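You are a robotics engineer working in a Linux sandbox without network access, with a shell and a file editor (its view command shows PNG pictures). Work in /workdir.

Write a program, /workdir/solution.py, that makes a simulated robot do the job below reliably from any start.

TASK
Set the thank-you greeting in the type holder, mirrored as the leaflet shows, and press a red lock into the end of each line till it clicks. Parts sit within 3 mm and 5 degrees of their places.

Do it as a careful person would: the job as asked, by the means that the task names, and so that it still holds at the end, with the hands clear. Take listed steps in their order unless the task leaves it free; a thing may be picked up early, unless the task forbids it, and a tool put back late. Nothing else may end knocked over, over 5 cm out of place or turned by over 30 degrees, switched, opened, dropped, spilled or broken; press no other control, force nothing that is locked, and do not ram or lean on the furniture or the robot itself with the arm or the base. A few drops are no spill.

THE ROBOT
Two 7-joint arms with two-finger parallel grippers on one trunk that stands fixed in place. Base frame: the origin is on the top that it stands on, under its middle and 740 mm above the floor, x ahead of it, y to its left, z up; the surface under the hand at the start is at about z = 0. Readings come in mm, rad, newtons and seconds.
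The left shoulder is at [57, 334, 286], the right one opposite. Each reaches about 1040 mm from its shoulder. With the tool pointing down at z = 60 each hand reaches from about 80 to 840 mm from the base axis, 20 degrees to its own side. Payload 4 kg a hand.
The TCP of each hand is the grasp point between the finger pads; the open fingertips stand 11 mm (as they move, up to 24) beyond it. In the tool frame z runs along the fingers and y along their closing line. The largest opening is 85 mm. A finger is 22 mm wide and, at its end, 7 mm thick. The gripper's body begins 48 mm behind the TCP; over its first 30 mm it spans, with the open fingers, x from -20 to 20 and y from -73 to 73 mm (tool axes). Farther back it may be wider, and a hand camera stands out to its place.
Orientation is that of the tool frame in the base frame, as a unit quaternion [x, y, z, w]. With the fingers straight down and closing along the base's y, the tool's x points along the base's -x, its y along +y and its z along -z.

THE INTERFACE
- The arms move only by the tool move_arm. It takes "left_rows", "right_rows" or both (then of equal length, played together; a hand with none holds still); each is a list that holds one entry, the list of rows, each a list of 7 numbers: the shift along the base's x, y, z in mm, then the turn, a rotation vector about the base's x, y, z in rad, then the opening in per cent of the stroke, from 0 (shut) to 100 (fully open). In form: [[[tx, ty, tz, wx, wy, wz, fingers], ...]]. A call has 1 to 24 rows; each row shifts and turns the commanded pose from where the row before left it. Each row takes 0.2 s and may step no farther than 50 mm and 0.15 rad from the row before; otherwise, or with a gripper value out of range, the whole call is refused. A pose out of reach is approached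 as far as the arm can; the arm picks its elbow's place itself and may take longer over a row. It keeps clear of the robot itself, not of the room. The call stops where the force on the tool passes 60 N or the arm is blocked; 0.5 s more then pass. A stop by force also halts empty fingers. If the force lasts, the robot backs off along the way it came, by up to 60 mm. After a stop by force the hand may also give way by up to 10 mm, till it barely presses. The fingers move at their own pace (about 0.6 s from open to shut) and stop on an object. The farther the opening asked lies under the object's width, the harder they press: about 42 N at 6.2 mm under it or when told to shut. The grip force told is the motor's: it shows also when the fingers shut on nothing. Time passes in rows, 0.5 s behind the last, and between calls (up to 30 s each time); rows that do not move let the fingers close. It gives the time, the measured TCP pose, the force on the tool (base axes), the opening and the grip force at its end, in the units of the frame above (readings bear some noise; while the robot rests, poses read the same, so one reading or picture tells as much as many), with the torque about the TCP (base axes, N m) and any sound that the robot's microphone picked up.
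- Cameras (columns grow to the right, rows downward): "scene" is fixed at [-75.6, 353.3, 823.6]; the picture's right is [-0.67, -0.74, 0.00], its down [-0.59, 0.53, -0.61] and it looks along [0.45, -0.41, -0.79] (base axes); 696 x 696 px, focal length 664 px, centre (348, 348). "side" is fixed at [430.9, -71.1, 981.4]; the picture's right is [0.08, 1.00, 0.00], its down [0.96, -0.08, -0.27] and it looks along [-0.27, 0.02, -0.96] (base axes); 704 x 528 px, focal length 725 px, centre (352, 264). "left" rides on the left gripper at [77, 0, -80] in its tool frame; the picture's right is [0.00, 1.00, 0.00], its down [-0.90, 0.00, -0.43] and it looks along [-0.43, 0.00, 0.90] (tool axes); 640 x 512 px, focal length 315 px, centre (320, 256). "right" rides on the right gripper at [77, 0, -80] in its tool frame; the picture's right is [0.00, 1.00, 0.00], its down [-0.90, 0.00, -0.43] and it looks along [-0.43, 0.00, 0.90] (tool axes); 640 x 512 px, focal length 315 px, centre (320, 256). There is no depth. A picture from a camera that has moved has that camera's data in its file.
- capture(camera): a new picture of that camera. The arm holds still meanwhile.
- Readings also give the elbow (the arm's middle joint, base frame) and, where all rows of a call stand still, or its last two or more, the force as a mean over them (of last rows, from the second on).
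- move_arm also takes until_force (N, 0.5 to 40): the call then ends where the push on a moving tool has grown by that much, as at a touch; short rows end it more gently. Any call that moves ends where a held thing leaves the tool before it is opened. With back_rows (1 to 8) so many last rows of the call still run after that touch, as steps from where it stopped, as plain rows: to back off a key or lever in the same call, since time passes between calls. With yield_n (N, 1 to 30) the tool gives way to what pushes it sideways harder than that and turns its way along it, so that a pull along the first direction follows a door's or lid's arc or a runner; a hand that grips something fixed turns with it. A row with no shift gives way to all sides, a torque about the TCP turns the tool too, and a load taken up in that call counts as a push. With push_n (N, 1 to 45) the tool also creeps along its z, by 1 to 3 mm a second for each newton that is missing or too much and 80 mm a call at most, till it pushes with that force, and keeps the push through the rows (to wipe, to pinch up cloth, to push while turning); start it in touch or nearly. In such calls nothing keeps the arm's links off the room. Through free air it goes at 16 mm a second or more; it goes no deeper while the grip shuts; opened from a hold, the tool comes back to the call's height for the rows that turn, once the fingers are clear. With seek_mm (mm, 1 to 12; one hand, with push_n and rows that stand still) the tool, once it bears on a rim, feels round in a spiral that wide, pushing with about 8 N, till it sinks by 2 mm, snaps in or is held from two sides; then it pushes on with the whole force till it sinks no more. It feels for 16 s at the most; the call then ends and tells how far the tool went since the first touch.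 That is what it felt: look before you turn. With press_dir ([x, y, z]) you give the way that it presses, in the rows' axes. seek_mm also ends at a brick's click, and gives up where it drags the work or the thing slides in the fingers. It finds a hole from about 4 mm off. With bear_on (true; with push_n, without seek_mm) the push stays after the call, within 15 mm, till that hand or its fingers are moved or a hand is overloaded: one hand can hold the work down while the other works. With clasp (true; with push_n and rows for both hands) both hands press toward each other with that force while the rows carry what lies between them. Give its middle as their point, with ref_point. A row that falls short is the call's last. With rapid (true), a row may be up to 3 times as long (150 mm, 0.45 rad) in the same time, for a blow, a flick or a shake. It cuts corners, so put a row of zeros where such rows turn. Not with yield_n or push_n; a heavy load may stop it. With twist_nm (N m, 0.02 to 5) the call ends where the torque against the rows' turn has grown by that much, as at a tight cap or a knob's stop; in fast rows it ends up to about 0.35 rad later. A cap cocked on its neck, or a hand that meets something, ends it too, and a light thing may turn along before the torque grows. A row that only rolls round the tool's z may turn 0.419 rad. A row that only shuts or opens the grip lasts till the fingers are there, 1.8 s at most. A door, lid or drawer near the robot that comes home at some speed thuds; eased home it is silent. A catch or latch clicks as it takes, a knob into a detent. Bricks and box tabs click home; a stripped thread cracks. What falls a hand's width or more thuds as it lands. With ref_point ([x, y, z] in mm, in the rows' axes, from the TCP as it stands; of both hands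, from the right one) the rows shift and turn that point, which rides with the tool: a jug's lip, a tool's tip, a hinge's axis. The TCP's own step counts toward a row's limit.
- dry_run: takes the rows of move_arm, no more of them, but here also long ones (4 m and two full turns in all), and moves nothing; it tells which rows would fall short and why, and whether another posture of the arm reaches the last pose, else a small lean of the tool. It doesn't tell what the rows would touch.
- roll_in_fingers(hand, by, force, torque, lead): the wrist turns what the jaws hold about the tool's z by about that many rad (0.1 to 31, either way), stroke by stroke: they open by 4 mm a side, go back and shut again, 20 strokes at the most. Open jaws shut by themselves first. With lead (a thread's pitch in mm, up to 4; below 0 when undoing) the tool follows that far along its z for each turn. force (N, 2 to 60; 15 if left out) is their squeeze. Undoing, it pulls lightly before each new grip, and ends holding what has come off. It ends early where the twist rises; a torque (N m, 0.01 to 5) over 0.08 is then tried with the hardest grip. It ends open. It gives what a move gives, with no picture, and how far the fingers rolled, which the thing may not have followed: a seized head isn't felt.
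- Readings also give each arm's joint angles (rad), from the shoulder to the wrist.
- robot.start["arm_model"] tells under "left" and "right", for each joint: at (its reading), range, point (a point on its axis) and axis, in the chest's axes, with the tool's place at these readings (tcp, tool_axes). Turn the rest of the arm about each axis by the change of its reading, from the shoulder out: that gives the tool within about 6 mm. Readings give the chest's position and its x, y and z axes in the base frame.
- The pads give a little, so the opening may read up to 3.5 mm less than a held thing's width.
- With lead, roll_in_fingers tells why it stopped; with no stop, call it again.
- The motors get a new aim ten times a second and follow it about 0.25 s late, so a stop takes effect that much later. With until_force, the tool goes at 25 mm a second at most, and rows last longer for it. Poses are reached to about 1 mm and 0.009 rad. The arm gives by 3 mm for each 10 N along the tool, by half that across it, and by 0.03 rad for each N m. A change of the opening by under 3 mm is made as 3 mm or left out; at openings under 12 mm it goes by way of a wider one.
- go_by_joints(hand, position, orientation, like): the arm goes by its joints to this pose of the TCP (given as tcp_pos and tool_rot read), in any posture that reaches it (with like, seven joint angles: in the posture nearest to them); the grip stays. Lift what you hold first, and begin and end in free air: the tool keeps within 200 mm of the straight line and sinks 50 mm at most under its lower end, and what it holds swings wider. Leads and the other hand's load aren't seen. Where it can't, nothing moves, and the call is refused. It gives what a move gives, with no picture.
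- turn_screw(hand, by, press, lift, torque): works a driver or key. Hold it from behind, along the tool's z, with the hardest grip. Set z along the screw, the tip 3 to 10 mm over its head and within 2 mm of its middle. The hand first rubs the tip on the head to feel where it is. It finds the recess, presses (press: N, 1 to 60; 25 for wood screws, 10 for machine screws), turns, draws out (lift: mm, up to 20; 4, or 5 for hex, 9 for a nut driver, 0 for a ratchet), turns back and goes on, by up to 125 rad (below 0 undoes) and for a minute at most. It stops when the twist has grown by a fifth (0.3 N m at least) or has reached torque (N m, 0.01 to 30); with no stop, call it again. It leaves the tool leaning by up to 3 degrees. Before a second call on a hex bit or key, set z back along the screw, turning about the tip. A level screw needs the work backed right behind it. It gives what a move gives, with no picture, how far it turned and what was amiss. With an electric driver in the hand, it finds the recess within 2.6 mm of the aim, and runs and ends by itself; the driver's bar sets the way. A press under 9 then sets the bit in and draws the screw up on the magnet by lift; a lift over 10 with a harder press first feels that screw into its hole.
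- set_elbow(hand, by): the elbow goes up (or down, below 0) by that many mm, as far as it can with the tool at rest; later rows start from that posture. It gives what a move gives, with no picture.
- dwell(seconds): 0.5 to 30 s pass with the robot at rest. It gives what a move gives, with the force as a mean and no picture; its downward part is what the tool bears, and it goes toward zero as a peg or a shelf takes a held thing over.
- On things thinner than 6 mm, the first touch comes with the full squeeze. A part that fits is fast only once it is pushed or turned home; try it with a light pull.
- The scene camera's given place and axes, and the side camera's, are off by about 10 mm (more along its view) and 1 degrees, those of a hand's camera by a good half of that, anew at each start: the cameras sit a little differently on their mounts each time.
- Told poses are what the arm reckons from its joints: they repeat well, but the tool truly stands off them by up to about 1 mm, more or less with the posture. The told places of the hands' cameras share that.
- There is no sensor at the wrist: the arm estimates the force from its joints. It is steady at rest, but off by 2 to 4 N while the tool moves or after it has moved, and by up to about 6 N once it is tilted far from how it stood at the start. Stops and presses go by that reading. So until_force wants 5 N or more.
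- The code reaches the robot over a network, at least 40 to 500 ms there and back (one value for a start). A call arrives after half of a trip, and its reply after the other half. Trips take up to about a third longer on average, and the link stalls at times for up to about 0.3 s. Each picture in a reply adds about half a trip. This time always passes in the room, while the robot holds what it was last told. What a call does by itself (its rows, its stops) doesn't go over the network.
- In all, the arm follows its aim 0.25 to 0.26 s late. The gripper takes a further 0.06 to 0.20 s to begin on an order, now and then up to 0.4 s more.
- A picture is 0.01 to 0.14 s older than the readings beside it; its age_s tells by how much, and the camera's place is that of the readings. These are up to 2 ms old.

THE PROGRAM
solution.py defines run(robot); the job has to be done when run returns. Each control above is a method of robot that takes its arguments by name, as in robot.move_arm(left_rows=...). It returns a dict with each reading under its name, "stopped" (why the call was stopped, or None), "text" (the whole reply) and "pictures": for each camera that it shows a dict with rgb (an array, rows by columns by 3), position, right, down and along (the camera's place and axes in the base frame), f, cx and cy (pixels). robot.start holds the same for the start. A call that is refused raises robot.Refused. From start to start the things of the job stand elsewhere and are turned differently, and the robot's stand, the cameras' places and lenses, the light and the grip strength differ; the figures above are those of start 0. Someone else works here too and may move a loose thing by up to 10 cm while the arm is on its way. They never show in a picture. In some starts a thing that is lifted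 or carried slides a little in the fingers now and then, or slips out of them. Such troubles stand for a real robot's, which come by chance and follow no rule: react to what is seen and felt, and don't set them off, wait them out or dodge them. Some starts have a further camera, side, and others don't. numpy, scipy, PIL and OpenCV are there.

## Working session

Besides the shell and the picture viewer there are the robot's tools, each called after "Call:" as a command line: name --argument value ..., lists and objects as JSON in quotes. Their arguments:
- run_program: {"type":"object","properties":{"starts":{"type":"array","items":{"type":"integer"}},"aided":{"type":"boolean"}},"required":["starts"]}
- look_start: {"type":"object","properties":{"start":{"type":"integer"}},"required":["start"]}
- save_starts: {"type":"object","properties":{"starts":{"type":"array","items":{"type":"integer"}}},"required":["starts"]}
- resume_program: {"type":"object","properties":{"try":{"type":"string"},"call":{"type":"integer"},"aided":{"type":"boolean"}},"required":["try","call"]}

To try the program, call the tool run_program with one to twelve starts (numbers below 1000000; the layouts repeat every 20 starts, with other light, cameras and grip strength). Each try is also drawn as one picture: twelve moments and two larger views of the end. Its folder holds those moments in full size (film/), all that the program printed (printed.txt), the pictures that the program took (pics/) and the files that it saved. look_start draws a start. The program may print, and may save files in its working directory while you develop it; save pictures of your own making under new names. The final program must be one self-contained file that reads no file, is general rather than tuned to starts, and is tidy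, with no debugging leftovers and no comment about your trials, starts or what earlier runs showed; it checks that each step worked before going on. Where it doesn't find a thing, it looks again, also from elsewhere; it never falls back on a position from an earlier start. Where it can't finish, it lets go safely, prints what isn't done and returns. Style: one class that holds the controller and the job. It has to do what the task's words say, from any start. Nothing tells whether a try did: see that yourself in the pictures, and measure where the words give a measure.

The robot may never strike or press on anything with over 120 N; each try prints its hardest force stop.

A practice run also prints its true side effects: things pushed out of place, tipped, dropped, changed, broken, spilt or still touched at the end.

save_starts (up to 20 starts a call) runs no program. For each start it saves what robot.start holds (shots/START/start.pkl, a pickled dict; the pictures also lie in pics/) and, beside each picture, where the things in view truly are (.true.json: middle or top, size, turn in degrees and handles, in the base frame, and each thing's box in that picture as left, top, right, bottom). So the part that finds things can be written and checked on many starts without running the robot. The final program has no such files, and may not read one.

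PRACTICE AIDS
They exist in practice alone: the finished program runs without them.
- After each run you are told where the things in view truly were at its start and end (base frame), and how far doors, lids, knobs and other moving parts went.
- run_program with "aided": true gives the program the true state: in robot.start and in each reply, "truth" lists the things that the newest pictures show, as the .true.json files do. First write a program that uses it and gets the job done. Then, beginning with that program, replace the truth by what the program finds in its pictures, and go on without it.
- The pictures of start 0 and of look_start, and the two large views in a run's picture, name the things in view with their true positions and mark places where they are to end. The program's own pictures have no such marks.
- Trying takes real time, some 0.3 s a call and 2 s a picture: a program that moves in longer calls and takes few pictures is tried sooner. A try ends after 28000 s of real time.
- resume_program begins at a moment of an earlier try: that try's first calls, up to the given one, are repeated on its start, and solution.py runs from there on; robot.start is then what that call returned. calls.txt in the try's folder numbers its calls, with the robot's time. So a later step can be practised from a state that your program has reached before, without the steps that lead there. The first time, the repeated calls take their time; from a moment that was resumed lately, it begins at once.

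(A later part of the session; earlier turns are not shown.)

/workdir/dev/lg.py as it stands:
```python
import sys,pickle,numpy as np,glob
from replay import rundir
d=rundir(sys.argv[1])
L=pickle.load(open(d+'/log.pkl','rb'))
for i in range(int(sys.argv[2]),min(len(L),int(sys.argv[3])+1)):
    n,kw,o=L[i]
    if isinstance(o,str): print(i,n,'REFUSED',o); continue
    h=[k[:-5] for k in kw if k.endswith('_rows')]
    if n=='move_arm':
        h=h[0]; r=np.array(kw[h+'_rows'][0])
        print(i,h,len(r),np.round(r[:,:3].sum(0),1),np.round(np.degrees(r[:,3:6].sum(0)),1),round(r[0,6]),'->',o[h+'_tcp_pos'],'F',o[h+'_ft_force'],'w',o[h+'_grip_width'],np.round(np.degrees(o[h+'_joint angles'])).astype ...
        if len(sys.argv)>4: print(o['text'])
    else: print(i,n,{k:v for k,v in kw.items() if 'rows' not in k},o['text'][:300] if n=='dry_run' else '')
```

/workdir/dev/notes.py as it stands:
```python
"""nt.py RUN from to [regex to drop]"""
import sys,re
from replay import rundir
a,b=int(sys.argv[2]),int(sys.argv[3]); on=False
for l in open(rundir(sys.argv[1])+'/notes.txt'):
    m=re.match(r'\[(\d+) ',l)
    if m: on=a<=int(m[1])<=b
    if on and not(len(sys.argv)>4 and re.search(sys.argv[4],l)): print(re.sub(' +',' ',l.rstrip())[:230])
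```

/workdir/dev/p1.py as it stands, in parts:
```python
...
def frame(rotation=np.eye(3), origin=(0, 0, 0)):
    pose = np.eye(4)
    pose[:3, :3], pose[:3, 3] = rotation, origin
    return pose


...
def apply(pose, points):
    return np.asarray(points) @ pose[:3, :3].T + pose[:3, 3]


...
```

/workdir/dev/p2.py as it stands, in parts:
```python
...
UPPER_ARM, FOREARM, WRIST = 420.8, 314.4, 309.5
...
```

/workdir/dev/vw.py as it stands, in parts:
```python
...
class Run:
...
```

```bash
cd /workdir; python3 dev/notes.py 15.8 505 580 | cut -c1-220 | head -120
```

```text
[507 1005s] confirm border (229.8 -224.1 16.4 y-96.1 t0.2)
[507 1005s] -> border(231.7 -225.1 16.5 y-96.1 t0.0) s0.88 o0.91 l0.81 H
[509 1008s] lower 0.8 xy [-0.3 -1.3]
[510 1010s] fingers 0 26.0 [0.2, -3.8, -0.4]
[514 1017s] DROP border (237.8 -147.8 95.5 y-39.0 t132.8)
[515 1019s] fingers 60 60.0 [0.2, -3.0, -0.3]
[517 1021s] fingers 0 0.0 [-1.2, -2.5, -3.5]
[517 1021s] PRINT Trying again: dropped on purpose.
[518 1023s] fingers 85.0 85.1 [-1.2, -2.7, -3.5]
[522 1030s] holder True holder(311.8 -10.8 0.1 y176.4 t0.1) s0.67 o0.73 l0.00
[522 1030s] last U(331.5 -11.6 16.3 y175.7 t0.0) s0.78 o0.81 l0.96 A(301.1 -51.8 16.4 y176.4 t0.0) s0.89 o0.85 l0.92
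[522 1030s] survey left
 lock(233.9 131.5 13.0 y-19.5 t87.1) s0.83 o0.81 l1.00
[522 1030s] inspect ['T', 'H', 'A', 'N', 'K', 'heart', 'Y', 'O', 'U', 'heart'] min 9
[522 1030s] search border
[522 1030s] fingers 85.0 85.1 [-1.6, -3.0, -0.1]
[525 1046s] survey left
[525 1046s] examine border [265. -95. 18.]
[525 1046s] fingers 85.0 85.1 [-3.7, -2.5, -0.6]
[528 1050s] fingers 85.0 85.1 [-1.4, -1.8, -1.4]
[530 1058s] fingers 85.0 85.1 [-1.6, -1.6, -0.4]
[532 1065s] => None | border(279.1 -119.2 25.7 y122.6 t111.5) s0.22 o0.48 l0.70 up[0, -1, 0] lean22 border(278.9 -120.7 22.7 y122.6 t171.0) s0.22 o0.45 l0.70 up[0, 0, -1] lean9 TRUE wavy border stamp [281.0, -123.0, 22.0
[532 1065s] last border(279.1 -119.2 25.7 y122.6 t111.5) s0.22 o0.48 l0.70 border(278.8 -118.9 25.6 y122.6 t111.4) s0.27 o0.47 l0.70
[532 1065s] survey left
[532 1065s] survey left
[532 1065s] survey left
[532 1065s] examine border [ 302. -156. 18.]
[532 1065s] fingers 85.0 85.1 [-2.1, -3.5, 0.6]
[534 1080s] fingers 85.0 85.1 [-0.3, -2.3, -1.2]
[536 1087s] fingers 85.0 85.1 [-2.6, -4.2, 0.1]
[538 1094s] => None | border(285.7 -131.8 22.5 y122.7 t177.2) s0.26 o0.71 l0.70 up[0, 0, -1] lean3 border(286.1 -130.9 24.0 y123.4 t107.3) s0.18 o0.29 l0.47 up[0, -1, 0] lean17 TRUE wavy border stamp [281.0, -123.0, 22.0
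[538 1094s] last border(285.7 -131.8 22.5 y122.7 t177.2) s0.26 o0.71 l0.70 border(285.7 -131.8 22.5 y-57.3 t177.2) s0.26 o0.71 l0.70
[538 1094s] survey left
[538 1094s] survey left
[538 1094s] survey left
[538 1094s] fingers 85.0 85.1 [-1.0, -1.4, -1.1]
[541 1120s] survey left
[541 1120s] examine border [265. -95. 18.]
[541 1120s] fingers 85.0 85.1 [-0.5, -2.8, 0.6]
[544 1126s] fingers 85.0 85.1 [-1.5, -1.8, -0.2]
[546 1133s] fingers 85.0 85.1 [-3.1, -4.6, -1.6]
[548 1145s] => None | border(276.5 -117.4 23.0 y122.7 t177.2) s0.24 o0.74 l0.70 up[0, 0, -1] lean3 border(279.5 -120.9 23.9 y-56.2 t107.9) s0.22 o0.33 l0.48 up[0, 1, 0] lean18 TRUE wavy border stamp [281.0, -123.0, 22.0]
[548 1145s] last border(276.5 -117.4 23.0 y122.7 t177.2) s0.24 o0.74 l0.70 border(276.3 -117.1 23.1 y122.7 t177.2) s0.22 o0.74 l0.70
[548 1145s] survey left
[548 1145s] survey left
[548 1145s] survey left
[548 1145s] examine border [ 303. -156. 18.]
[548 1145s] fingers 85.0 85.1 [-2.6, -3.2, -1.2]
[550 1162s] fingers 85.0 85.1 [-1.4, -2.0, -0.9]
[552 1168s] fingers 85.0 85.1 [-4.5, -1.7, 0.2]
[554 1174s] => None | border(286.0 -132.1 22.8 y122.8 t177.0) s0.15 o0.68 l0.70 up[0, 0, -1] lean3 border(286.2 -130.8 23.3 y-57.3 t96.9) s0.09 o0.36 l0.51 up[0, 1, 0] lean7 TRUE wavy border stamp [281.0, -123.0, 22.0] y
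[554 1174s] last border(286.0 -132.1 22.8 y122.8 t177.0) s0.15 o0.68 l0.70 border(286.0 -132.1 22.8 y-57.2 t177.0) s0.15 o0.68 l0.70
[554 1174s] survey left
[554 1174s] survey left
[554 1174s] survey left
[554 1174s] fingers 85.0 85.1 [-1.3, -2.4, 1.3]
[557 1202s] survey left
[557 1202s] fingers 85.0 85.1 [-3.0, -4.0, -0.2]
[559 1205s] survey left
[559 1205s] fingers 85.0 85.1 [-2.8, -3.4, 0.0]
[561 1207s] survey left
 U(496.4 -144.1 16.3 y-86.8 t11.5) s0.52 o0.52 l0.90 ?
[561 1207s] examine border [ 460. -174. 18.]
[561 1207s] fingers 85.0 85.1 [-1.5, -1.9, 0.1]
[563 1211s] fingers 85.0 85.1 [-2.1, -2.0, 0.4]
[565 1213s] fingers 85.0 85.1 [-0.7, -2.5, -1.6]
[567 1215s] => None | border(465.8 -177.8 14.1 y-93.5 t124.1) s0.36 o0.92 l0.70 up[0, 1, 0] lean34 border(465.4 -179.5 20.9 y86.6 t142.3) s0.31 o0.62 l0.59 up[0, 0, -1] lean38 TRUE letter k block [354.0, -54.0, 18.0] y17
[567 1215s] last border(465.8 -177.8 14.1 y-93.5 t124.1) s0.36 o0.92 l0.70 border(466.7 -165.0 13.9 y-93.5 t124.0) s0.49 o0.92 l0.68
[567 1215s] survey left
[567 1215s] survey left
[567 1215s] survey left
[567 1215s] examine border [ 500. -173. 18.]
[567 1215s] => None | TRUE type holder leaflet [543.0, -46.0, 133.0] y-93.0 t0 [0.0, 265.0]
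[567 1215s] fingers 85.0 85.1 [-0.7, -1.0, -0.8]
[569 1232s] survey left
 lock(234.3 131.1 13.0 y-20.6 t90.0) s0.91 o0.90 l1.00
[569 1232s] fingers 85.0 85.1 [-1.4, -3.5, 0.2]
[571 1235s] survey left
 lock(234.4 131.2 12.9 y-21.2 t90.0) s0.83 o0.80 l1.00
[571 1235s] examine border [486. -34. 18.]
[571 1235s] fingers 85.0 85.1 [0.0, -3.5, -1.6]
[573 1238s] fingers 85.0 85.1 [-2.7, -2.7, 0.0]
[575 1240s] fingers 85.0 85.1 [-1.8, -2.8, -0.6]
[577 1241s] => border(488.5 -24.6 24.2 y-96.8 t138.1) s0.51 o0.65 l0.64 | border(488.5 -24.6 24.2 y-96.8 t138.1) s0.51 o0.65 l0.64 up[0, 0, -1] lean42 border(487.1 -6.0 28.2 y-97.8 t117.0) s0.46 o0.45 l0.67 up[0, 1, 0] l
[577 1241s] PRINT Giving up: there is no way to take the border.
```

```bash
cd /workdir; python3 dev/vw.py 15.8 3 525 528 530 532 534 538 573 575 577; grep -n "TRUE wavy" runs/015_start8/notes.txt | head -1 | cut -c200-400
```

```text
rder stamp [281.0, -123.0, 22.0] y-57.0 t177 [7.0, 37.0]
```

View /workdir/pics/x.png

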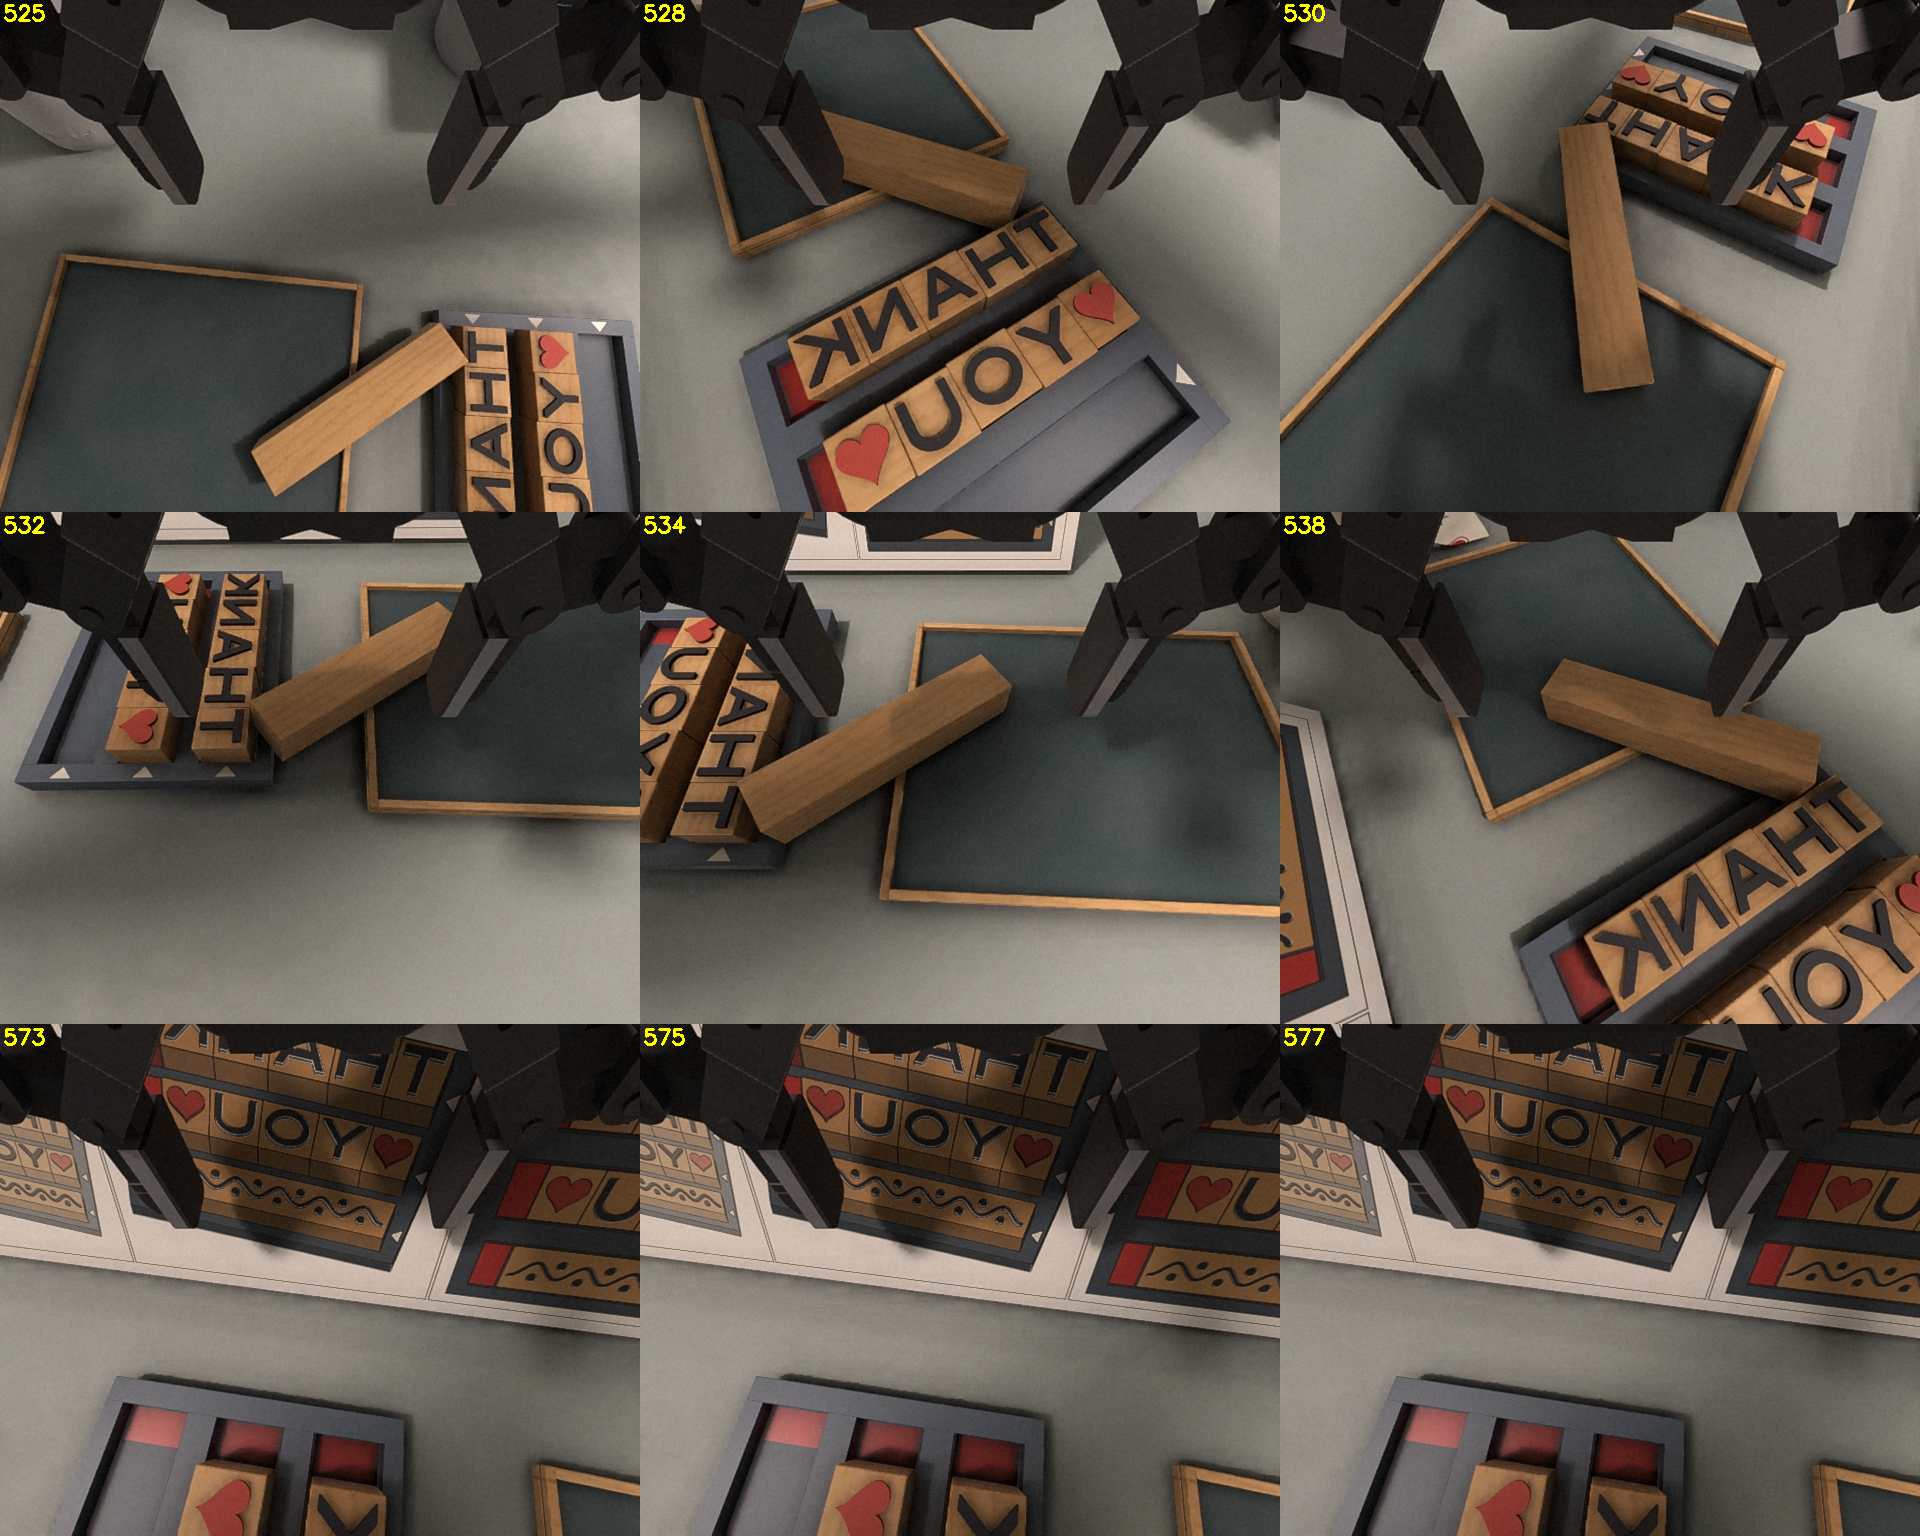

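```bash
cd /workdir; sed -n 420,436p dev/p1.py; cat runs/015_start9/printed.txt; python3 dev/notes.py 15.9 405 460 "fingers|last" | cut -c1-260 | head -70
```

```text
                  pixels=pixels + offset[:, None] * normal, offset=offset,
                  weight=np.clip((strength - 1.5) / 6, 0, 1))


def edge_errors(match, pose, camera=None):
    pixels = project(match.view, apply(pose, match.points), camera)
    return ((pixels - match.pixels) * match.normal).sum(1)


def fit(views, kind, pose, solids, slack, reaches=(5, 3, 2, 1.5), axes=np.eye(3)):
    """Moves a model onto the edges in the views.

    `slack` tells how far it may well be from `pose`, along and about `axes`. The result tells
    the share of its edges that were found: `overall`, and as `support` in the worst direction.
    """
    shape, start, moved = SHAPES[kind], pose, np.zeros(6)
    pivot = frame(axes, pose[:3, 3])
[58] Trying again: dropped on purpose.
[101] Trying again: the T lies otherwise than it seemed.
[183] Trying again: dropped on purpose.
[341] Trying again: the N is not where it was.
[412] Trying again: dropped on purpose.
[443] Trying again: something is in the way under the Y.
[448] Trying again: the hand did not get where it was sent.
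[448] Giving up: there is no room to put the Y down.
[456] Not done: Y, O, U, heart, border, lock, lock, lock.
cpu 47 s, sim 1011 s, calls 457
[406 872s] lower 0.3 xy [-0.2 -0.2]
[409 877s] DROP Y (215.9 -206.1 91.8 y33.2 t166.9)
[412 882s] PRINT Trying again: dropped on purpose.
[415 896s] holder True holder(182.6 -61.6 -0.2 y-64.7 t0.1) s0.87 o0.86 l0.00
[415 896s] survey left
 lock(172.7 101.8 13.0 y-178.8 t90.0) s0.87 o0.86 l1.00
[415 896s] inspect ['T', 'H', 'A', 'N', 'K', 'heart'] min 9
[415 896s] search Y
[418 912s] survey left
 border(183.9 -281.5 16.5 y-89.7 t0.1) s0.95 o0.94 l0.87
[418 912s] examine Y [ 269. -209. 18.]
[424 932s] => Y(267.8 -209.2 18.4 y-176.5 t179.9) s0.89 o0.88 l0.70 | Y(267.8 -209.2 18.4 y-176.6 t178.9) s0.91 o0.89 l0.70 up[0, 0, -1] lean1 Y(268.2 -211.6 16.9 y-177.9 t86.9) s0.49 o0.46 l0.52 up[0, -1, 0] lean3 TRUE letter y b
[424 932s] PLAN Y right Y (267.8 -209.2 18.4 y-176.5 t179.9) -> (280.0 -34.8 13.0 y-0.0 t90.0) pitch -30 cost 120 [-27, 43, -14] [-18, 103, 165]
[434 959s] confirm Y (267.8 -209.2 18.4 y-176.5 t179.9)
[434 959s] -> Y(266.9 -208.0 19.0 y-177.1 t179.1) s0.94 o0.93 l0.70 Y(266.9 -208.0 19.0 y2.9 t179.1) s0.94 o0.93 l0.70 H
[436 964s] lower -0.9 xy [0.4 0.9]
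[441 978s] held 1 Y(279.5 -33.5 70.6 y-0.0 t90.1) s0.85 o0.86 l0.70 change [-0.24, 0.49, -0.74, 0.02, -0.21, 0.05]
[443 983s] lower 6.3 xy [-0.2 0.4] touch
[443 983s] PRINT Trying again: something is in the way under the Y.
[448 991s] STOP stopped (right hand): the arm was blocked (forearm on something outside); the commanded pose is now the measured one
[448 991s] PRINT Trying again: the hand did not get where it was sent.
[448 991s] PRINT Giving up: there is no room to put the Y down.
[449 994s] STOP stopped in row 7 (right hand): the arm was blocked; the commanded pose is now the measured one
[449 994s] lower 61.5 xy [1.2 1.9] touch
[456 1011s] PRINT Not done: Y, O, U, heart, border, lock, lock, lock.
```

```bash
cd /workdir; cat runs/015_start5/printed.txt; python3 dev/notes.py 15.5 318 380 "fingers|last" | cut -c1-260 | head -70; cat runs/015_start10/printed.txt
```

```text
[106] Trying again: the A is not where it was.
[135] Trying again: dropped on purpose.
[264] Trying again: dropped on purpose.
[323] Trying again: dropped on purpose.
[363] Trying again: the H is not where it was.
[468] Giving up: no H is to be seen.
[472] Not done: H, Y, O, U, heart, border, lock, lock, lock.
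cpu 140 s, sim 1165 s, calls 473
[320 682s] DROP Y (236.1 -89.1 98.4 y151.1 t145.5)
[323 686s] PRINT Trying again: dropped on purpose.
[327 704s] holder True holder(260.1 -73.3 0.0 y168.0 t0.1) s0.84 o0.83 l0.00
[330 717s] holder True holder(260.2 -73.3 0.1 y168.0 t0.1) s0.83 o0.83 l0.00
[333 727s] holder True holder(260.3 -73.4 0.0 y168.0 t0.1) s0.83 o0.83 l0.00
[333 727s] survey left
 O(336.9 76.4 16.3 y103.7 t0.0) s0.85 o0.86 l0.88
 lock(221.5 117.4 13.0 y-47.2 t90.0) s0.71 o0.78 l1.00
[333 727s] inspect ['A', 'N', 'K', 'heart'] min 9
[333 727s] search T
[337 738s] survey left
 Y(215.6 -103.1 39.2 y-17.6 t0.1) s0.82 o0.88 l0.91
 border(232.8 -280.6 16.4 y-89.8 t0.1) s0.85 o0.86 l0.87
[337 738s] examine T [186. -99. 18.]
[343 755s] => T(192.6 -101.1 16.7 y168.8 t0.0) s0.65 o0.75 l0.85 | T(192.6 -101.1 16.7 y168.8 t0.0) s0.65 o0.75 l0.85 up[0, 0, 1] lean0 T(193.0 -101.2 17.5 y-11.6 t178.6) s0.65 o0.70 l0.65 up[0, 0, -1] lean1 TRUE letter t block [1
[343 755s] search H
[345 770s] survey left
 Y(215.4 -103.0 39.2 y-17.6 t0.0) s0.77 o0.84 l0.90
 border(232.7 -280.6 16.4 y-89.8 t0.1) s0.85 o0.85 l0.87
[348 786s] survey left
 border(232.9 -280.6 16.4 y-89.9 t0.1) s0.87 o0.87 l0.92
 O(337.0 76.7 16.3 y103.7 t0.0) s0.82 o0.85 l0.90
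 Y(215.7 -103.3 39.3 y-18.0 t0.1) s0.82 o0.83 l0.90
[348 786s] examine H [ 440. -179. 18.]
[354 794s] => None | H(435.7 -172.8 17.9 y-7.9 t124.3) s0.29 o0.55 l0.68 up[-1, 0, 0] lean35 H(433.8 -169.5 19.6 y-99.0 t92.3) s0.38 o0.37 l0.59 up[-1, 0, 0] lean45 TRUE letter k block [296.0, -122.0, 18.0] y168.0 t0 [6.0, 29.0]
[354 794s] survey left
[354 794s] survey left
[354 794s] survey left
[354 794s] examine H [460. -93. 18.]
[360 808s] => H(471.3 -98.5 14.9 y75.1 t95.4) s0.50 o0.60 l0.60 | H(468.9 -97.7 11.9 y75.5 t94.9) s0.67 o0.73 l0.69 up[-1, 0, 0] lean41 H(453.1 -92.7 33.3 y-104.4 t135.6) s0.76 o0.71 l0.68 up[0, 0, -1] lean44 TRUE type holder leaf
[360 808s] PLAN H left H (471.3 -98.5 14.9 y75.1 t95.4) -> (320.0 -234.9 19.0 y-30.0 t90.0) pitch 0 cost 0 [11, 49, -133] [0, 59, -35]
[363 833s] confirm H (471.3 -98.5 14.9 y75.1 t95.4)
[363 833s] survey left
[363 833s] PRINT Trying again: the H is not where it was.
[368 850s] holder True holder(260.2 -73.2 0.2 y168.0 t0.1) s0.86 o0.85 l0.00
[368 850s] survey left
 O(336.9 77.0 16.3 y103.6 t0.0) s0.79 o0.84 l0.87
 Y(215.3 -103.1 39.4 y-17.6 t0.1) s0.68 o0.75 l0.92
[368 850s] inspect ['T', 'A', 'N', 'K', 'heart'] min 9
[368 850s] search H
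[371 864s] survey left
 O(336.7 76.3 16.3 y103.2 t0.1) s0.75 o0.84 l0.91
 border(232.3 -280.9 16.4 y-89.8 t0.2) s0.81 o0.85 l0.87
 Y(215.1 -102.9 39.4 y-17.6 t0.1) s0.69 o0.75 l0.81
 lock(220.0 119.0 13.0 y133.5 t90.0) s0.79 o0.74 l1.00
[374 879s] survey left
 O(336.5 76.5 16.3 y103.4 t0.0) s0.73 o0.83 l0.93
[374 879s] examine H [ 490. -175. 18.]
[374 879s] => None | TRUE type holder leaflet [569.0, -85.0, 133.0] y-96.0 t0 [0.0, 265.0]
[374 879s] examine H [512. -73. 18.]
[374 879s] => None | TRUE type holder leaflet [569.0, -85.0, 133.0] y-96.0 t0 [0.0, 265.0]
[376 882s] survey left
 O(336.4 76.7 16.3 y103.5 t0.0) s0.84 o0.85 l0.94
[376 882s] examine H [512. -77. 18.]
[376 882s] => None | TRUE type holder leaflet [569.0, -85.0, 133.0] y-96.0 t0 [0.0, 265.0]
[378 884s] survey left
 O(337.0 76.3 16.3 y103.6 t0.0) s0.85 o0.88 l0.92
 Y(215.6 -103.5 39.4 y-17.6 t0.1) s0.75 o0.76 l0.92
[380 889s] survey left
[380 889s] examine H [ 516. -244. 18.]
[228] Trying again: dropped on purpose.
[274] Trying again: the U is not where it was.
[369] Trying again: dropped on purpose.
[392] Trying again: dropped on purpose.
[598] Trying again: dropped on purpose.
[670] The greeting is set and locked.
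cpu 59 s, sim 1441 s, calls 671
```

```bash
cd /workdir; python3 dev/lg.py 15.9 437 450 | cut -c1-330; ls runs/015_start9 runs/015_start9/film; python3 - <<'E'
import sys; sys.path.insert(0,'dev')
from vw import *
R=Run('15.9')
for i in range(438,451):
    n,k,o=R.L[i]
    if isinstance(o,dict) and 'right_tcp_pos' in o:
        T=frame(Rotation.from_quat(o['right_tool_rot']).as_matrix(),o['right_tcp_pos'])
        print(i,n,T[:3,3],'wrist',apply(T,-WRIST*Z),'elbow',o['right_elbow'],np.degrees(o['right_joint angles']).round(), 'x',T[:3,0], k.get('position'))
for n,k,o in R.L[:3]:
    if o.get('truth'):
        T=o['truth']; T=T['things'] if isinstance(T,dict) else T
        for t in T: print(t['name'],t['centre'],t.get('size'),t.get('yaw'))
        break
E
```

```text
437 right 1 [0. 0. 0.] [0. 0. 0.] 0 -> [267.0, -195.3, 40.9] F [1.3, -1.7, 0.7] w 26.6 [55, 39, 0, 125, 26, 44, 14] [216.8, -115.1, 612.2] 
438 right 3 [-0.6 -1.1 48. ] [-0.1 -0.2  0.4] 0 -> [265.6, -197.3, 88.8] F [0.9, -2.0, 0.6] w 26.6 [54, 32, -2, 124, 24, 51, 17] [193.1, -153.0, 644.0] 
439 go_by_joints {'hand': 'right', 'position': [273.57305873257644, -105.06498123953327, 86.12249833265986], 'orientation': [0.9222064603019933, 0.01326565421752983, 0.007432126238956244, 0.38639879722252934], 'like': [1.1277069615946926, 0.8479805891951551, -0.015172486851903208, 1.7022916064895783, 0.34402495169964853, 1.34469
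440 go_by_joints {'hand': 'right', 'position': [280.00000000000006, -12.590098314284148, 83.84809826073695], 'orientation': [-0.6123724356957945, 0.6123724356957946, -0.3535533905932738, -0.35355339059327384], 'like': [1.2113396516421322, 1.1802716898378849, -0.0, 1.110858121876177, 0.32286065803984987, 1.8540435365617172, -2.86
441 capture {'camera': 'right'} 
442 right 2 [  0.5  -1.2 -31.6] [-0.1  0.1  0. ] 0 -> [280.7, -13.2, 52.2] F [0.2, -1.8, 0.8] w 26.6 [74, 71, 11, 63, 12, 103, -159] [175.1, 51.1, 422.0] 
443 right 8 [ -0.2  -0.1 -34.5] [-0.1  0.1  0. ] 0 -> [280.3, -12.9, 32.0] F [-1.6, -0.7, 1.8] w 26.6 [74, 73, 11, 63, 11, 100, -159] [176.1, 54.9, 409.9] stopped in row 7 (right hand): the force on the tool changed by as muc
444 right 3 [ 0.  0. 53.] [0. 0. 0.] 0 -> [280.3, -14.2, 84.8] F [-0.7, -1.6, 0.0] w 26.6 [74, 68, 12, 64, 12, 104, -157] [169.9, 44.0, 445.0] 
445 go_by_joints {'hand': 'right', 'position': [280.65837464273216, -35.522382119465135, 86.55648434590259], 'orientation': [-0.5183542722068553, 0.7058908528185449, -0.23232560145880318, -0.4231450901272685], 'like': [1.092738593972043, 1.1657179840394942, 0.1757846252539681, 1.1103621487909092, 0.008358048178976847, 1.86878453
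446 go_by_joints {'hand': 'right', 'position': [280.29962797338555, -55.804430891603374, 86.15562833687696], 'orientation': [-0.40440239651855614, 0.7761268032732689, -0.10151941070288993, -0.47305358700828304], 'like': [0.8794331432465364, 1.135657321480345, 0.150613809463262, 1.189997985687404, -0.18351482501327968, 1.83897938
447 go_by_joints {'hand': 'right', 'position': [280.02448185817036, -75.89990968350116, 85.7550996470186], 'orientation': [-0.26710496133245104, 0.8241838840130111, 0.031380912650931125, -0.4983885063743064], 'like': [0.6558129799098245, 1.0936771481442014, 0.12551906505491184, 1.347053080239952, -0.36162155093775716, 1.74362825
448 go_by_joints {'hand': 'right', 'position': [279.8165370081187, -95.8587441247395, 85.35494297498894], 'orientation': [-0.10500481382141218, 0.847158651600663, 0.1549321274316097, -0.49728487206227434], 'like': [0.42112848572439093, 1.0470629807004364, 0.10049452569782662, 1.5609759832355292, -0.5265949839357263, 1.6007964087
449 right 19 [  0.   0. -85.] [0. 0. 0.] 0 -> [279.9, -83.6, 61.5] F [1.0, 1.0, 1.7] w 26.6 [34, 64, 8, 81, -25, 95, -165] [379.0, -126.0, 469.9] stopped in row 7 (right hand): the arm was blocked; the commanded pose
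450 right 1 [0. 0. 0.] [0. 0. 0.] 39 -> [279.9, -83.5, 61.4] F [0.7, 1.0, 1.9] w 32.9 [34, 64, 8, 81, -25, 95, -165] [379.0, -126.0, 469.9] 
runs/015_start9:
calls.txt
film
film.png
log.pkl
notes.txt
pics
printed.txt
solution.py

runs/015_start9/film:
00_0s.png
01_41s.png
02_73s.png
03_126s.png
04_162s.png
05_239s.png
06_301s.png
07_422s.png
08_540s.png
09_740s.png
10_868s.png
11_1011s.png
438 move_arm [ 265.6 -197.3   88.8] wrist [255.7  -41.99 356.33] elbow [193.1, -153.0, 644.0] [ 54.  32.  -2. 124.  24.  51.  17.] x [-0.04  0.86 -0.5 ] None
439 go_by_joints [ 273.9 -104.7   85.8] wrist [265.74 116.06 302.57] elbow [199.0, -46.1, 563.9] [ 65.  49.  -0.  97.  19.  77. -75.] x [1.   0.03 0.  ] [273.57305873257644, -105.06498123953327, 86.12249833265986]
440 go_by_joints [280.  -12.1  83.3] wrist [280.   256.19 237.62] elbow [193.1, 35.9, 445.0] [  71.   68.    3.   63.   17.  106. -162.] x [ 0.   -0.5   0.87] [280.00000000000006, -12.590098314284148, 83.84809826073695]
442 move_arm [280.7 -13.2  52.2] wrist [280.7  255.09 206.52] elbow [175.1, 51.1, 422.0] [  74.   71.   11.   63.   12.  103. -159.] x [ 0.   -0.5   0.87] None
443 move_arm [280.3 -12.9  32. ] wrist [279.7  253.5  189.55] elbow [176.1, 54.9, 409.9] [  74.   73.   11.   63.   11.  100. -159.] x [ 0.   -0.51  0.86] None
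444 move_arm [280.3 -14.2  84.8] wrist [280.3  254.09 239.12] elbow [169.9, 44.0, 445.0] [  74.   68.   12.   64.   12.  104. -157.] x [ 0.   -0.5   0.87] None
445 go_by_joints [280.2 -35.5  86.3] wrist [390.69 202.08 251.03] elbow [237.9, 13.7, 451.0] [  63.   67.   12.   64.   -1.  107. -160.] x [-0.1  -0.53  0.84] [280.65837464273216, -35.522382119465135, 86.55648434590259]
446 go_by_joints [280.1 -55.4  86.1] wrist [481.87 111.76 250.83] elbow [305.0, -37.1, 463.1] [  51.   65.   10.   68.  -11.  105. -164.] x [-0.23 -0.53  0.82] [280.29962797338555, -55.804430891603374, 86.15562833687696]
447 go_by_joints [280.3 -76.3  85.5] wrist [539.36  -8.97 240.88] elbow [356.1, -102.1, 478.9] [  39.   63.    9.   77.  -21.  100. -166.] x [-0.36 -0.47  0.8 ] [280.02448185817036, -75.89990968350116, 85.7550996470186]
448 go_by_joints [278.7 -85.5  85. ] wrist [548.16 -61.26 235.31] elbow [372.2, -131.0, 485.9] [  33.   61.    8.   82.  -25.   97. -166.] x [-0.41 -0.43  0.8 ] [279.8165370081187, -95.8587441247395, 85.35494297498894]
449 move_arm [279.9 -83.6  61.5] wrist [548.35 -59.17 213.58] elbow [379.0, -126.0, 469.9] [  34.   64.    8.   81.  -25.   95. -165.] x [-0.41 -0.43  0.8 ] None
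450 move_arm [279.9 -83.5  61.4] wrist [548.35 -59.07 213.48] elbow [379.0, -126.0, 469.9] [  34.   64.    8.   81.  -25.   95. -165.] x [-0.41 -0.43  0.8 ] None
type holder [182.0, -61.0, 7.0] [165.0, 126.0, 13.0] -65.0
letter t block [235.0, 222.0, 18.0] [24.0, 26.0, 23.0] -90.0
letter h block [247.0, -204.0, 18.0] [26.0, 26.0, 23.0] 93.0
letter a block [298.0, -219.0, 18.0] [28.0, 26.0, 23.0] 89.0
letter n block [235.0, 98.0, 18.0] [26.0, 26.0, 23.0] -90.0
letter k block [287.0, 222.0, 18.0] [25.0, 26.0, 23.0] -90.0
heart type block [299.0, 95.0, 18.0] [24.0, 26.0, 23.0] 120.0
letter y block [257.0, -277.0, 18.0] [27.0, 26.0, 23.0] 61.0
letter o block [291.0, 147.0, 18.0] [28.0, 26.0, 23.0] 54.0
letter u block [235.0, 160.0, 18.0] [26.0, 26.0, 23.0] -90.0
heart type block [231.0, -349.0, 18.0] [24.0, 26.0, 23.0] 52.0
wavy border stamp [183.0, -280.0, 18.0] [129.0, 26.0, 23.0] -90.0
line lock [191.0, 241.0, 13.0] [14.0, 26.0, 20.0] 127.0
line lock [190.0, 185.0, 13.0] [14.0, 26.0, 20.0] -179.0
line lock [173.0, 102.0, 13.0] [14.0, 26.0, 20.0] 180.0
type holder leaflet [509.0, -157.0, 133.0] [420.0, 193.0, 265.0] -89.0
```

```bash
cd /workdir; python3 dev/vw.py 15.9 2 415 441; python3 dev/lg.py 15.9 443 444; python3 - <<'E'
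import sys; sys.path.insert(0,'dev')
from vw import *
R=Run('15.9')
for i in (415,441,443):
    o=R.L[i][2]
    print(i, o['text'][:700] if i==443 else '')
    T=o.get('truth') or []; T=T['things'] if isinstance(T,dict) else T
    for t in T: print('  ',t['name'],t['centre'],t.get('size'),t.get('yaw'),t.get('tilt'))
E
grep -n "board" runs/015_start9/notes.txt | head
```

```text
443 right 8 [ -0.2  -0.1 -34.5] [-0.1  0.1  0. ] 0 -> [280.3, -12.9, 32.0] F [-1.6, -0.7, 1.8] w 26.6 [74, 73, 11, 63, 11, 100, -159] [176.1, 54.9, 409.9] stopped in row 7 (right hand): the force on the tool changed by as muc
444 right 3 [ 0.  0. 53.] [0. 0. 0.] 0 -> [280.3, -14.2, 84.8] F [-0.7, -1.6, 0.0] w 26.6 [74, 68, 12, 64, 12, 104, -157] [169.9, 44.0, 445.0] 
415 
   type holder [182.0, -61.0, 7.0] [165.0, 126.0, 13.0] -65.0 0
   letter t block [245.0, -98.0, 18.0] [24.0, 26.0, 23.0] -65.0 0
   letter h block [234.0, -76.0, 18.0] [26.0, 26.0, 23.0] 115.0 0
   letter a block [222.0, -51.0, 18.0] [28.0, 26.0, 23.0] -65.0 0
   letter n block [211.0, -27.0, 18.0] [26.0, 26.0, 23.0] -65.0 0
   letter k block [200.0, -4.0, 18.0] [25.0, 26.0, 23.0] -65.0 0
   heart type block [299.0, 96.0, 18.0] [24.0, 26.0, 23.0] 120.0 0
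   letter y block [267.0, -208.0, 18.0] [27.0, 26.0, 23.0] -177.0 180
   letter o block [295.0, 142.0, 18.0] [28.0, 26.0, 23.0] 48.0 0
   letter u block [231.0, 161.0, 18.0] [26.0, 26.0, 23.0] -87.0 0
   heart type block [207.0, -116.0, 18.0] [24.0, 26.0, 23.0] -65.0 0
   wavy border stamp [183.0, -280.0, 18.0] [129.0, 26.0, 23.0] -90.0 0
   line lock [191.0, 242.0, 13.0] [14.0, 26.0, 20.0] 128.0 90
   line lock [190.0, 186.0, 13.0] [14.0, 26.0, 20.0] -179.0 90
   line lock [173.0, 103.0, 13.0] [14.0, 26.0, 20.0] -180.0 90
   second type board [235.0, -280.0, 5.0] [210.0, 170.0, 10.0] -90.0 0
441 
   type holder [182.0, -61.0, 7.0] [165.0, 126.0, 13.0] -65.0 0
   letter t block [245.0, -98.0, 18.0] [24.0, 26.0, 23.0] -65.0 0
   letter h block [234.0, -76.0, 18.0] [26.0, 26.0, 23.0] 115.0 0
   letter a block [222.0, -51.0, 18.0] [28.0, 26.0, 23.0] -65.0 0
   letter n block [211.0, -27.0, 18.0] [26.0, 26.0, 23.0] -65.0 0
   letter k block [200.0, -4.0, 18.0] [25.0, 26.0, 23.0] -65.0 0
   heart type block [299.0, 96.0, 18.0] [24.0, 26.0, 23.0] 120.0 0
   letter y block [280.0, -35.0, 70.0] [27.0, 26.0, 23.0] 0.0 90
   letter o block [295.0, 142.0, 18.0] [28.0, 26.0, 23.0] 48.0 0
   letter u block [231.0, 161.0, 18.0] [26.0, 26.0, 23.0] -87.0 0
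   heart type block [207.0, -116.0, 18.0] [24.0, 26.0, 23.0] -65.0 0
   wavy border stamp [183.0, -280.0, 18.0] [129.0, 26.0, 23.0] -90.0 0
   line lock [191.0, 242.0, 13.0] [14.0, 26.0, 20.0] 128.0 90
   line lock [190.0, 186.0, 13.0] [14.0, 26.0, 20.0] -179.0 90
   line lock [173.0, 103.0, 13.0] [14.0, 26.0, 20.0] -180.0 90
   first type board [235.0, 161.0, 5.0] [210.0, 170.0, 10.0] -90.0 0
443 time_s: 982.8
left_tcp_pos: [481.9, 404.0, 503.9]
left_tool_rot: [0.95, 0.081, 0.3, -0.026]
left_ft_force: [1.6, -0.2, -1.4]
left_moment: [-0.14, 0.11, -0.08]
left_grip_width: 85.1
left_finger_force: 0.1
left_joint angles: [-0.155, -0.14, 0.019, 1.534, 0.0, 1.136, 0.005]
left_elbow: [1.0, 325.8, 702.1]
right_tcp_pos: [280.3, -12.9, 32.0]
right_tool_rot: [0.615, -0.614, 0.351, 0.35]
right_ft_force: [-1.6, -0.7, 1.8]
right_moment: [0.22, 0.1, 0.27]
right_grip_width: 26.6
right_finger_force: 42.7
right_joint angles: [1.292, 1.267, 0.185, 1.096, 0.195, 1.752, -2.777]
right_elbow: [176.1, 54.9, 409.9]
right joints allow a turn about the tool's z of: [1.047, -6.283]
chest position: [-0.1, 0.1, 285
   type holder [182.0, -61.0, 7.0] [165.0, 126.0, 13.0] -65.0 0
   letter t block [245.0, -98.0, 18.0] [24.0, 26.0, 23.0] -65.0 0
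   letter h block [234.0, -76.0, 18.0] [26.0, 26.0, 23.0] 115.0 0
   letter a block [222.0, -51.0, 18.0] [28.0, 26.0, 23.0] -65.0 0
   letter n block [211.0, -27.0, 18.0] [26.0, 26.0, 23.0] -65.0 0
   letter k block [200.0, -4.0, 18.0] [25.0, 26.0, 23.0] -65.0 0
   heart type block [299.0, 97.0, 18.0] [24.0, 26.0, 23.0] 120.0 0
   letter y block [280.0, -36.0, 18.0] [27.0, 26.0, 23.0] 0.0 91
   letter o block [295.0, 143.0, 18.0] [28.0, 26.0, 23.0] 48.0 0
   letter u block [232.0, 162.0, 18.0] [26.0, 26.0, 23.0] -87.0 0
   heart type block [207.0, -116.0, 18.0] [24.0, 26.0, 23.0] -65.0 0
   wavy border stamp [183.0, -280.0, 18.0] [129.0, 26.0, 23.0] -90.0 0
   line lock [191.0, 242.0, 13.0] [14.0, 26.0, 20.0] 123.0 90
   line lock [190.0, 186.0, 13.0] [14.0, 26.0, 20.0] -159.0 90
   line lock [174.0, 103.0, 13.0] [14.0, 26.0, 20.0] -160.0 90
   first type board [235.0, 162.0, 5.0] [210.0, 170.0, 10.0] -90.0 0
10:      board(235.7 159.8 0.0 y90.3 t0.0) s0.63 o0.64 l0.00 
29:      board(233.9 -279.6 0.0 y89.9 t0.0) s0.62 o0.66 l0.00 
```

View /workdir/pics/x.png

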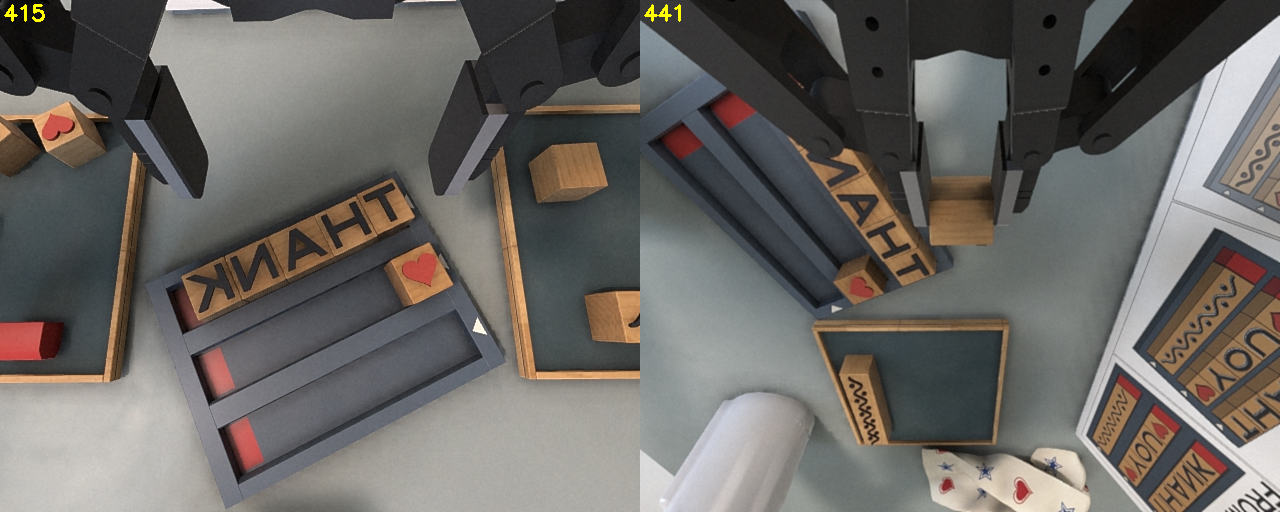

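```bash
cd /workdir; grep -n "heart\|PRINT\|survey" runs/015_start9/notes.txt | grep -v last | cut -c1-170 | head -60
```

```text
9:[21 60s] survey left 
13:      heart(299.9 95.2 16.3 y120.3 t0.0) s0.89 o0.88 l0.97 
28:[42 135s] survey right 
32:      heart(230.2 -348.9 16.3 y52.4 t0.0) s0.87 o0.82 l0.97 
44:[58 171s] PRINT Trying again: dropped on purpose.
47:[64 181s] survey right 
54:[67 197s] survey right 
55:      heart(298.6 94.9 16.3 y120.0 t0.0) s0.88 o0.88 l0.97 
69:[73 216s] survey right 
73:      heart(298.1 94.7 16.3 y120.2 t0.0) s0.79 o0.82 l0.85
74:[73 216s] survey right 
78:[73 216s] survey right 
86:[76 227s] survey right 
87:      heart(298.4 94.8 16.3 y120.2 t0.0) s0.88 o0.87 l0.98 
113:[101 279s] PRINT Trying again: the T lies otherwise than it seemed.
116:[106 289s] survey right 
166:[183 440s] PRINT Trying again: dropped on purpose.
170:[187 457s] survey left 
175:[190 472s] survey left 
282:[341 746s] survey left 
283:      heart(299.3 95.4 16.3 y120.0 t0.0) s0.83 o0.81 l0.94 
287:[341 746s] PRINT Trying again: the N is not where it was.
291:[345 756s] survey left 
322:[383 820s] PLAN heart left heart (230.2 -348.9 16.3 y52.4 t0.0) -> slot pitch 0 cost 36 [0, 76, -128] [0, 37, -7]
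324:[387 832s]   confirm heart (230.2 -348.9 16.3 y52.4 t0.0)
325:[387 832s]       -> heart(232.1 -350.2 16.3 y52.1 t0.0) s0.83 o0.85 l0.93 H 
328:[394 847s]   held 1 heart(206.7 -114.9 52.9 y-64.8 t0.1) s0.76 o0.82 l0.87 change [-0.09, 0.38, -0.03, 0.11, 0.03, -0.08]
334:[401 858s]   confirm heart (207.7 -116.9 16.4 y-64.8 t0.2)
335:[401 858s]       -> heart(207.3 -116.7 16.6 y-64.9 t0.0) s0.84 o0.82 l0.93 heart(208.6 -120.1 23.5 y-63.7 t0.0) s0.35 o0.40 l0.91 H [59.98, -0.4, 16.37, 0.1, -0.07, -
345:[412 882s] PRINT Trying again: dropped on purpose.
349:[415 896s] survey left 
351:[415 896s] inspect ['T', 'H', 'A', 'N', 'K', 'heart'] min 9
354:[418 912s] survey left 
369:[443 983s] PRINT Trying again: something is in the way under the Y.
371:[448 991s] PRINT Trying again: the hand did not get where it was sent.
372:[448 991s] PRINT Giving up: there is no room to put the Y down.
376:[456 1011s] PRINT Not done: Y, O, U, heart, border, lock, lock, lock.
```

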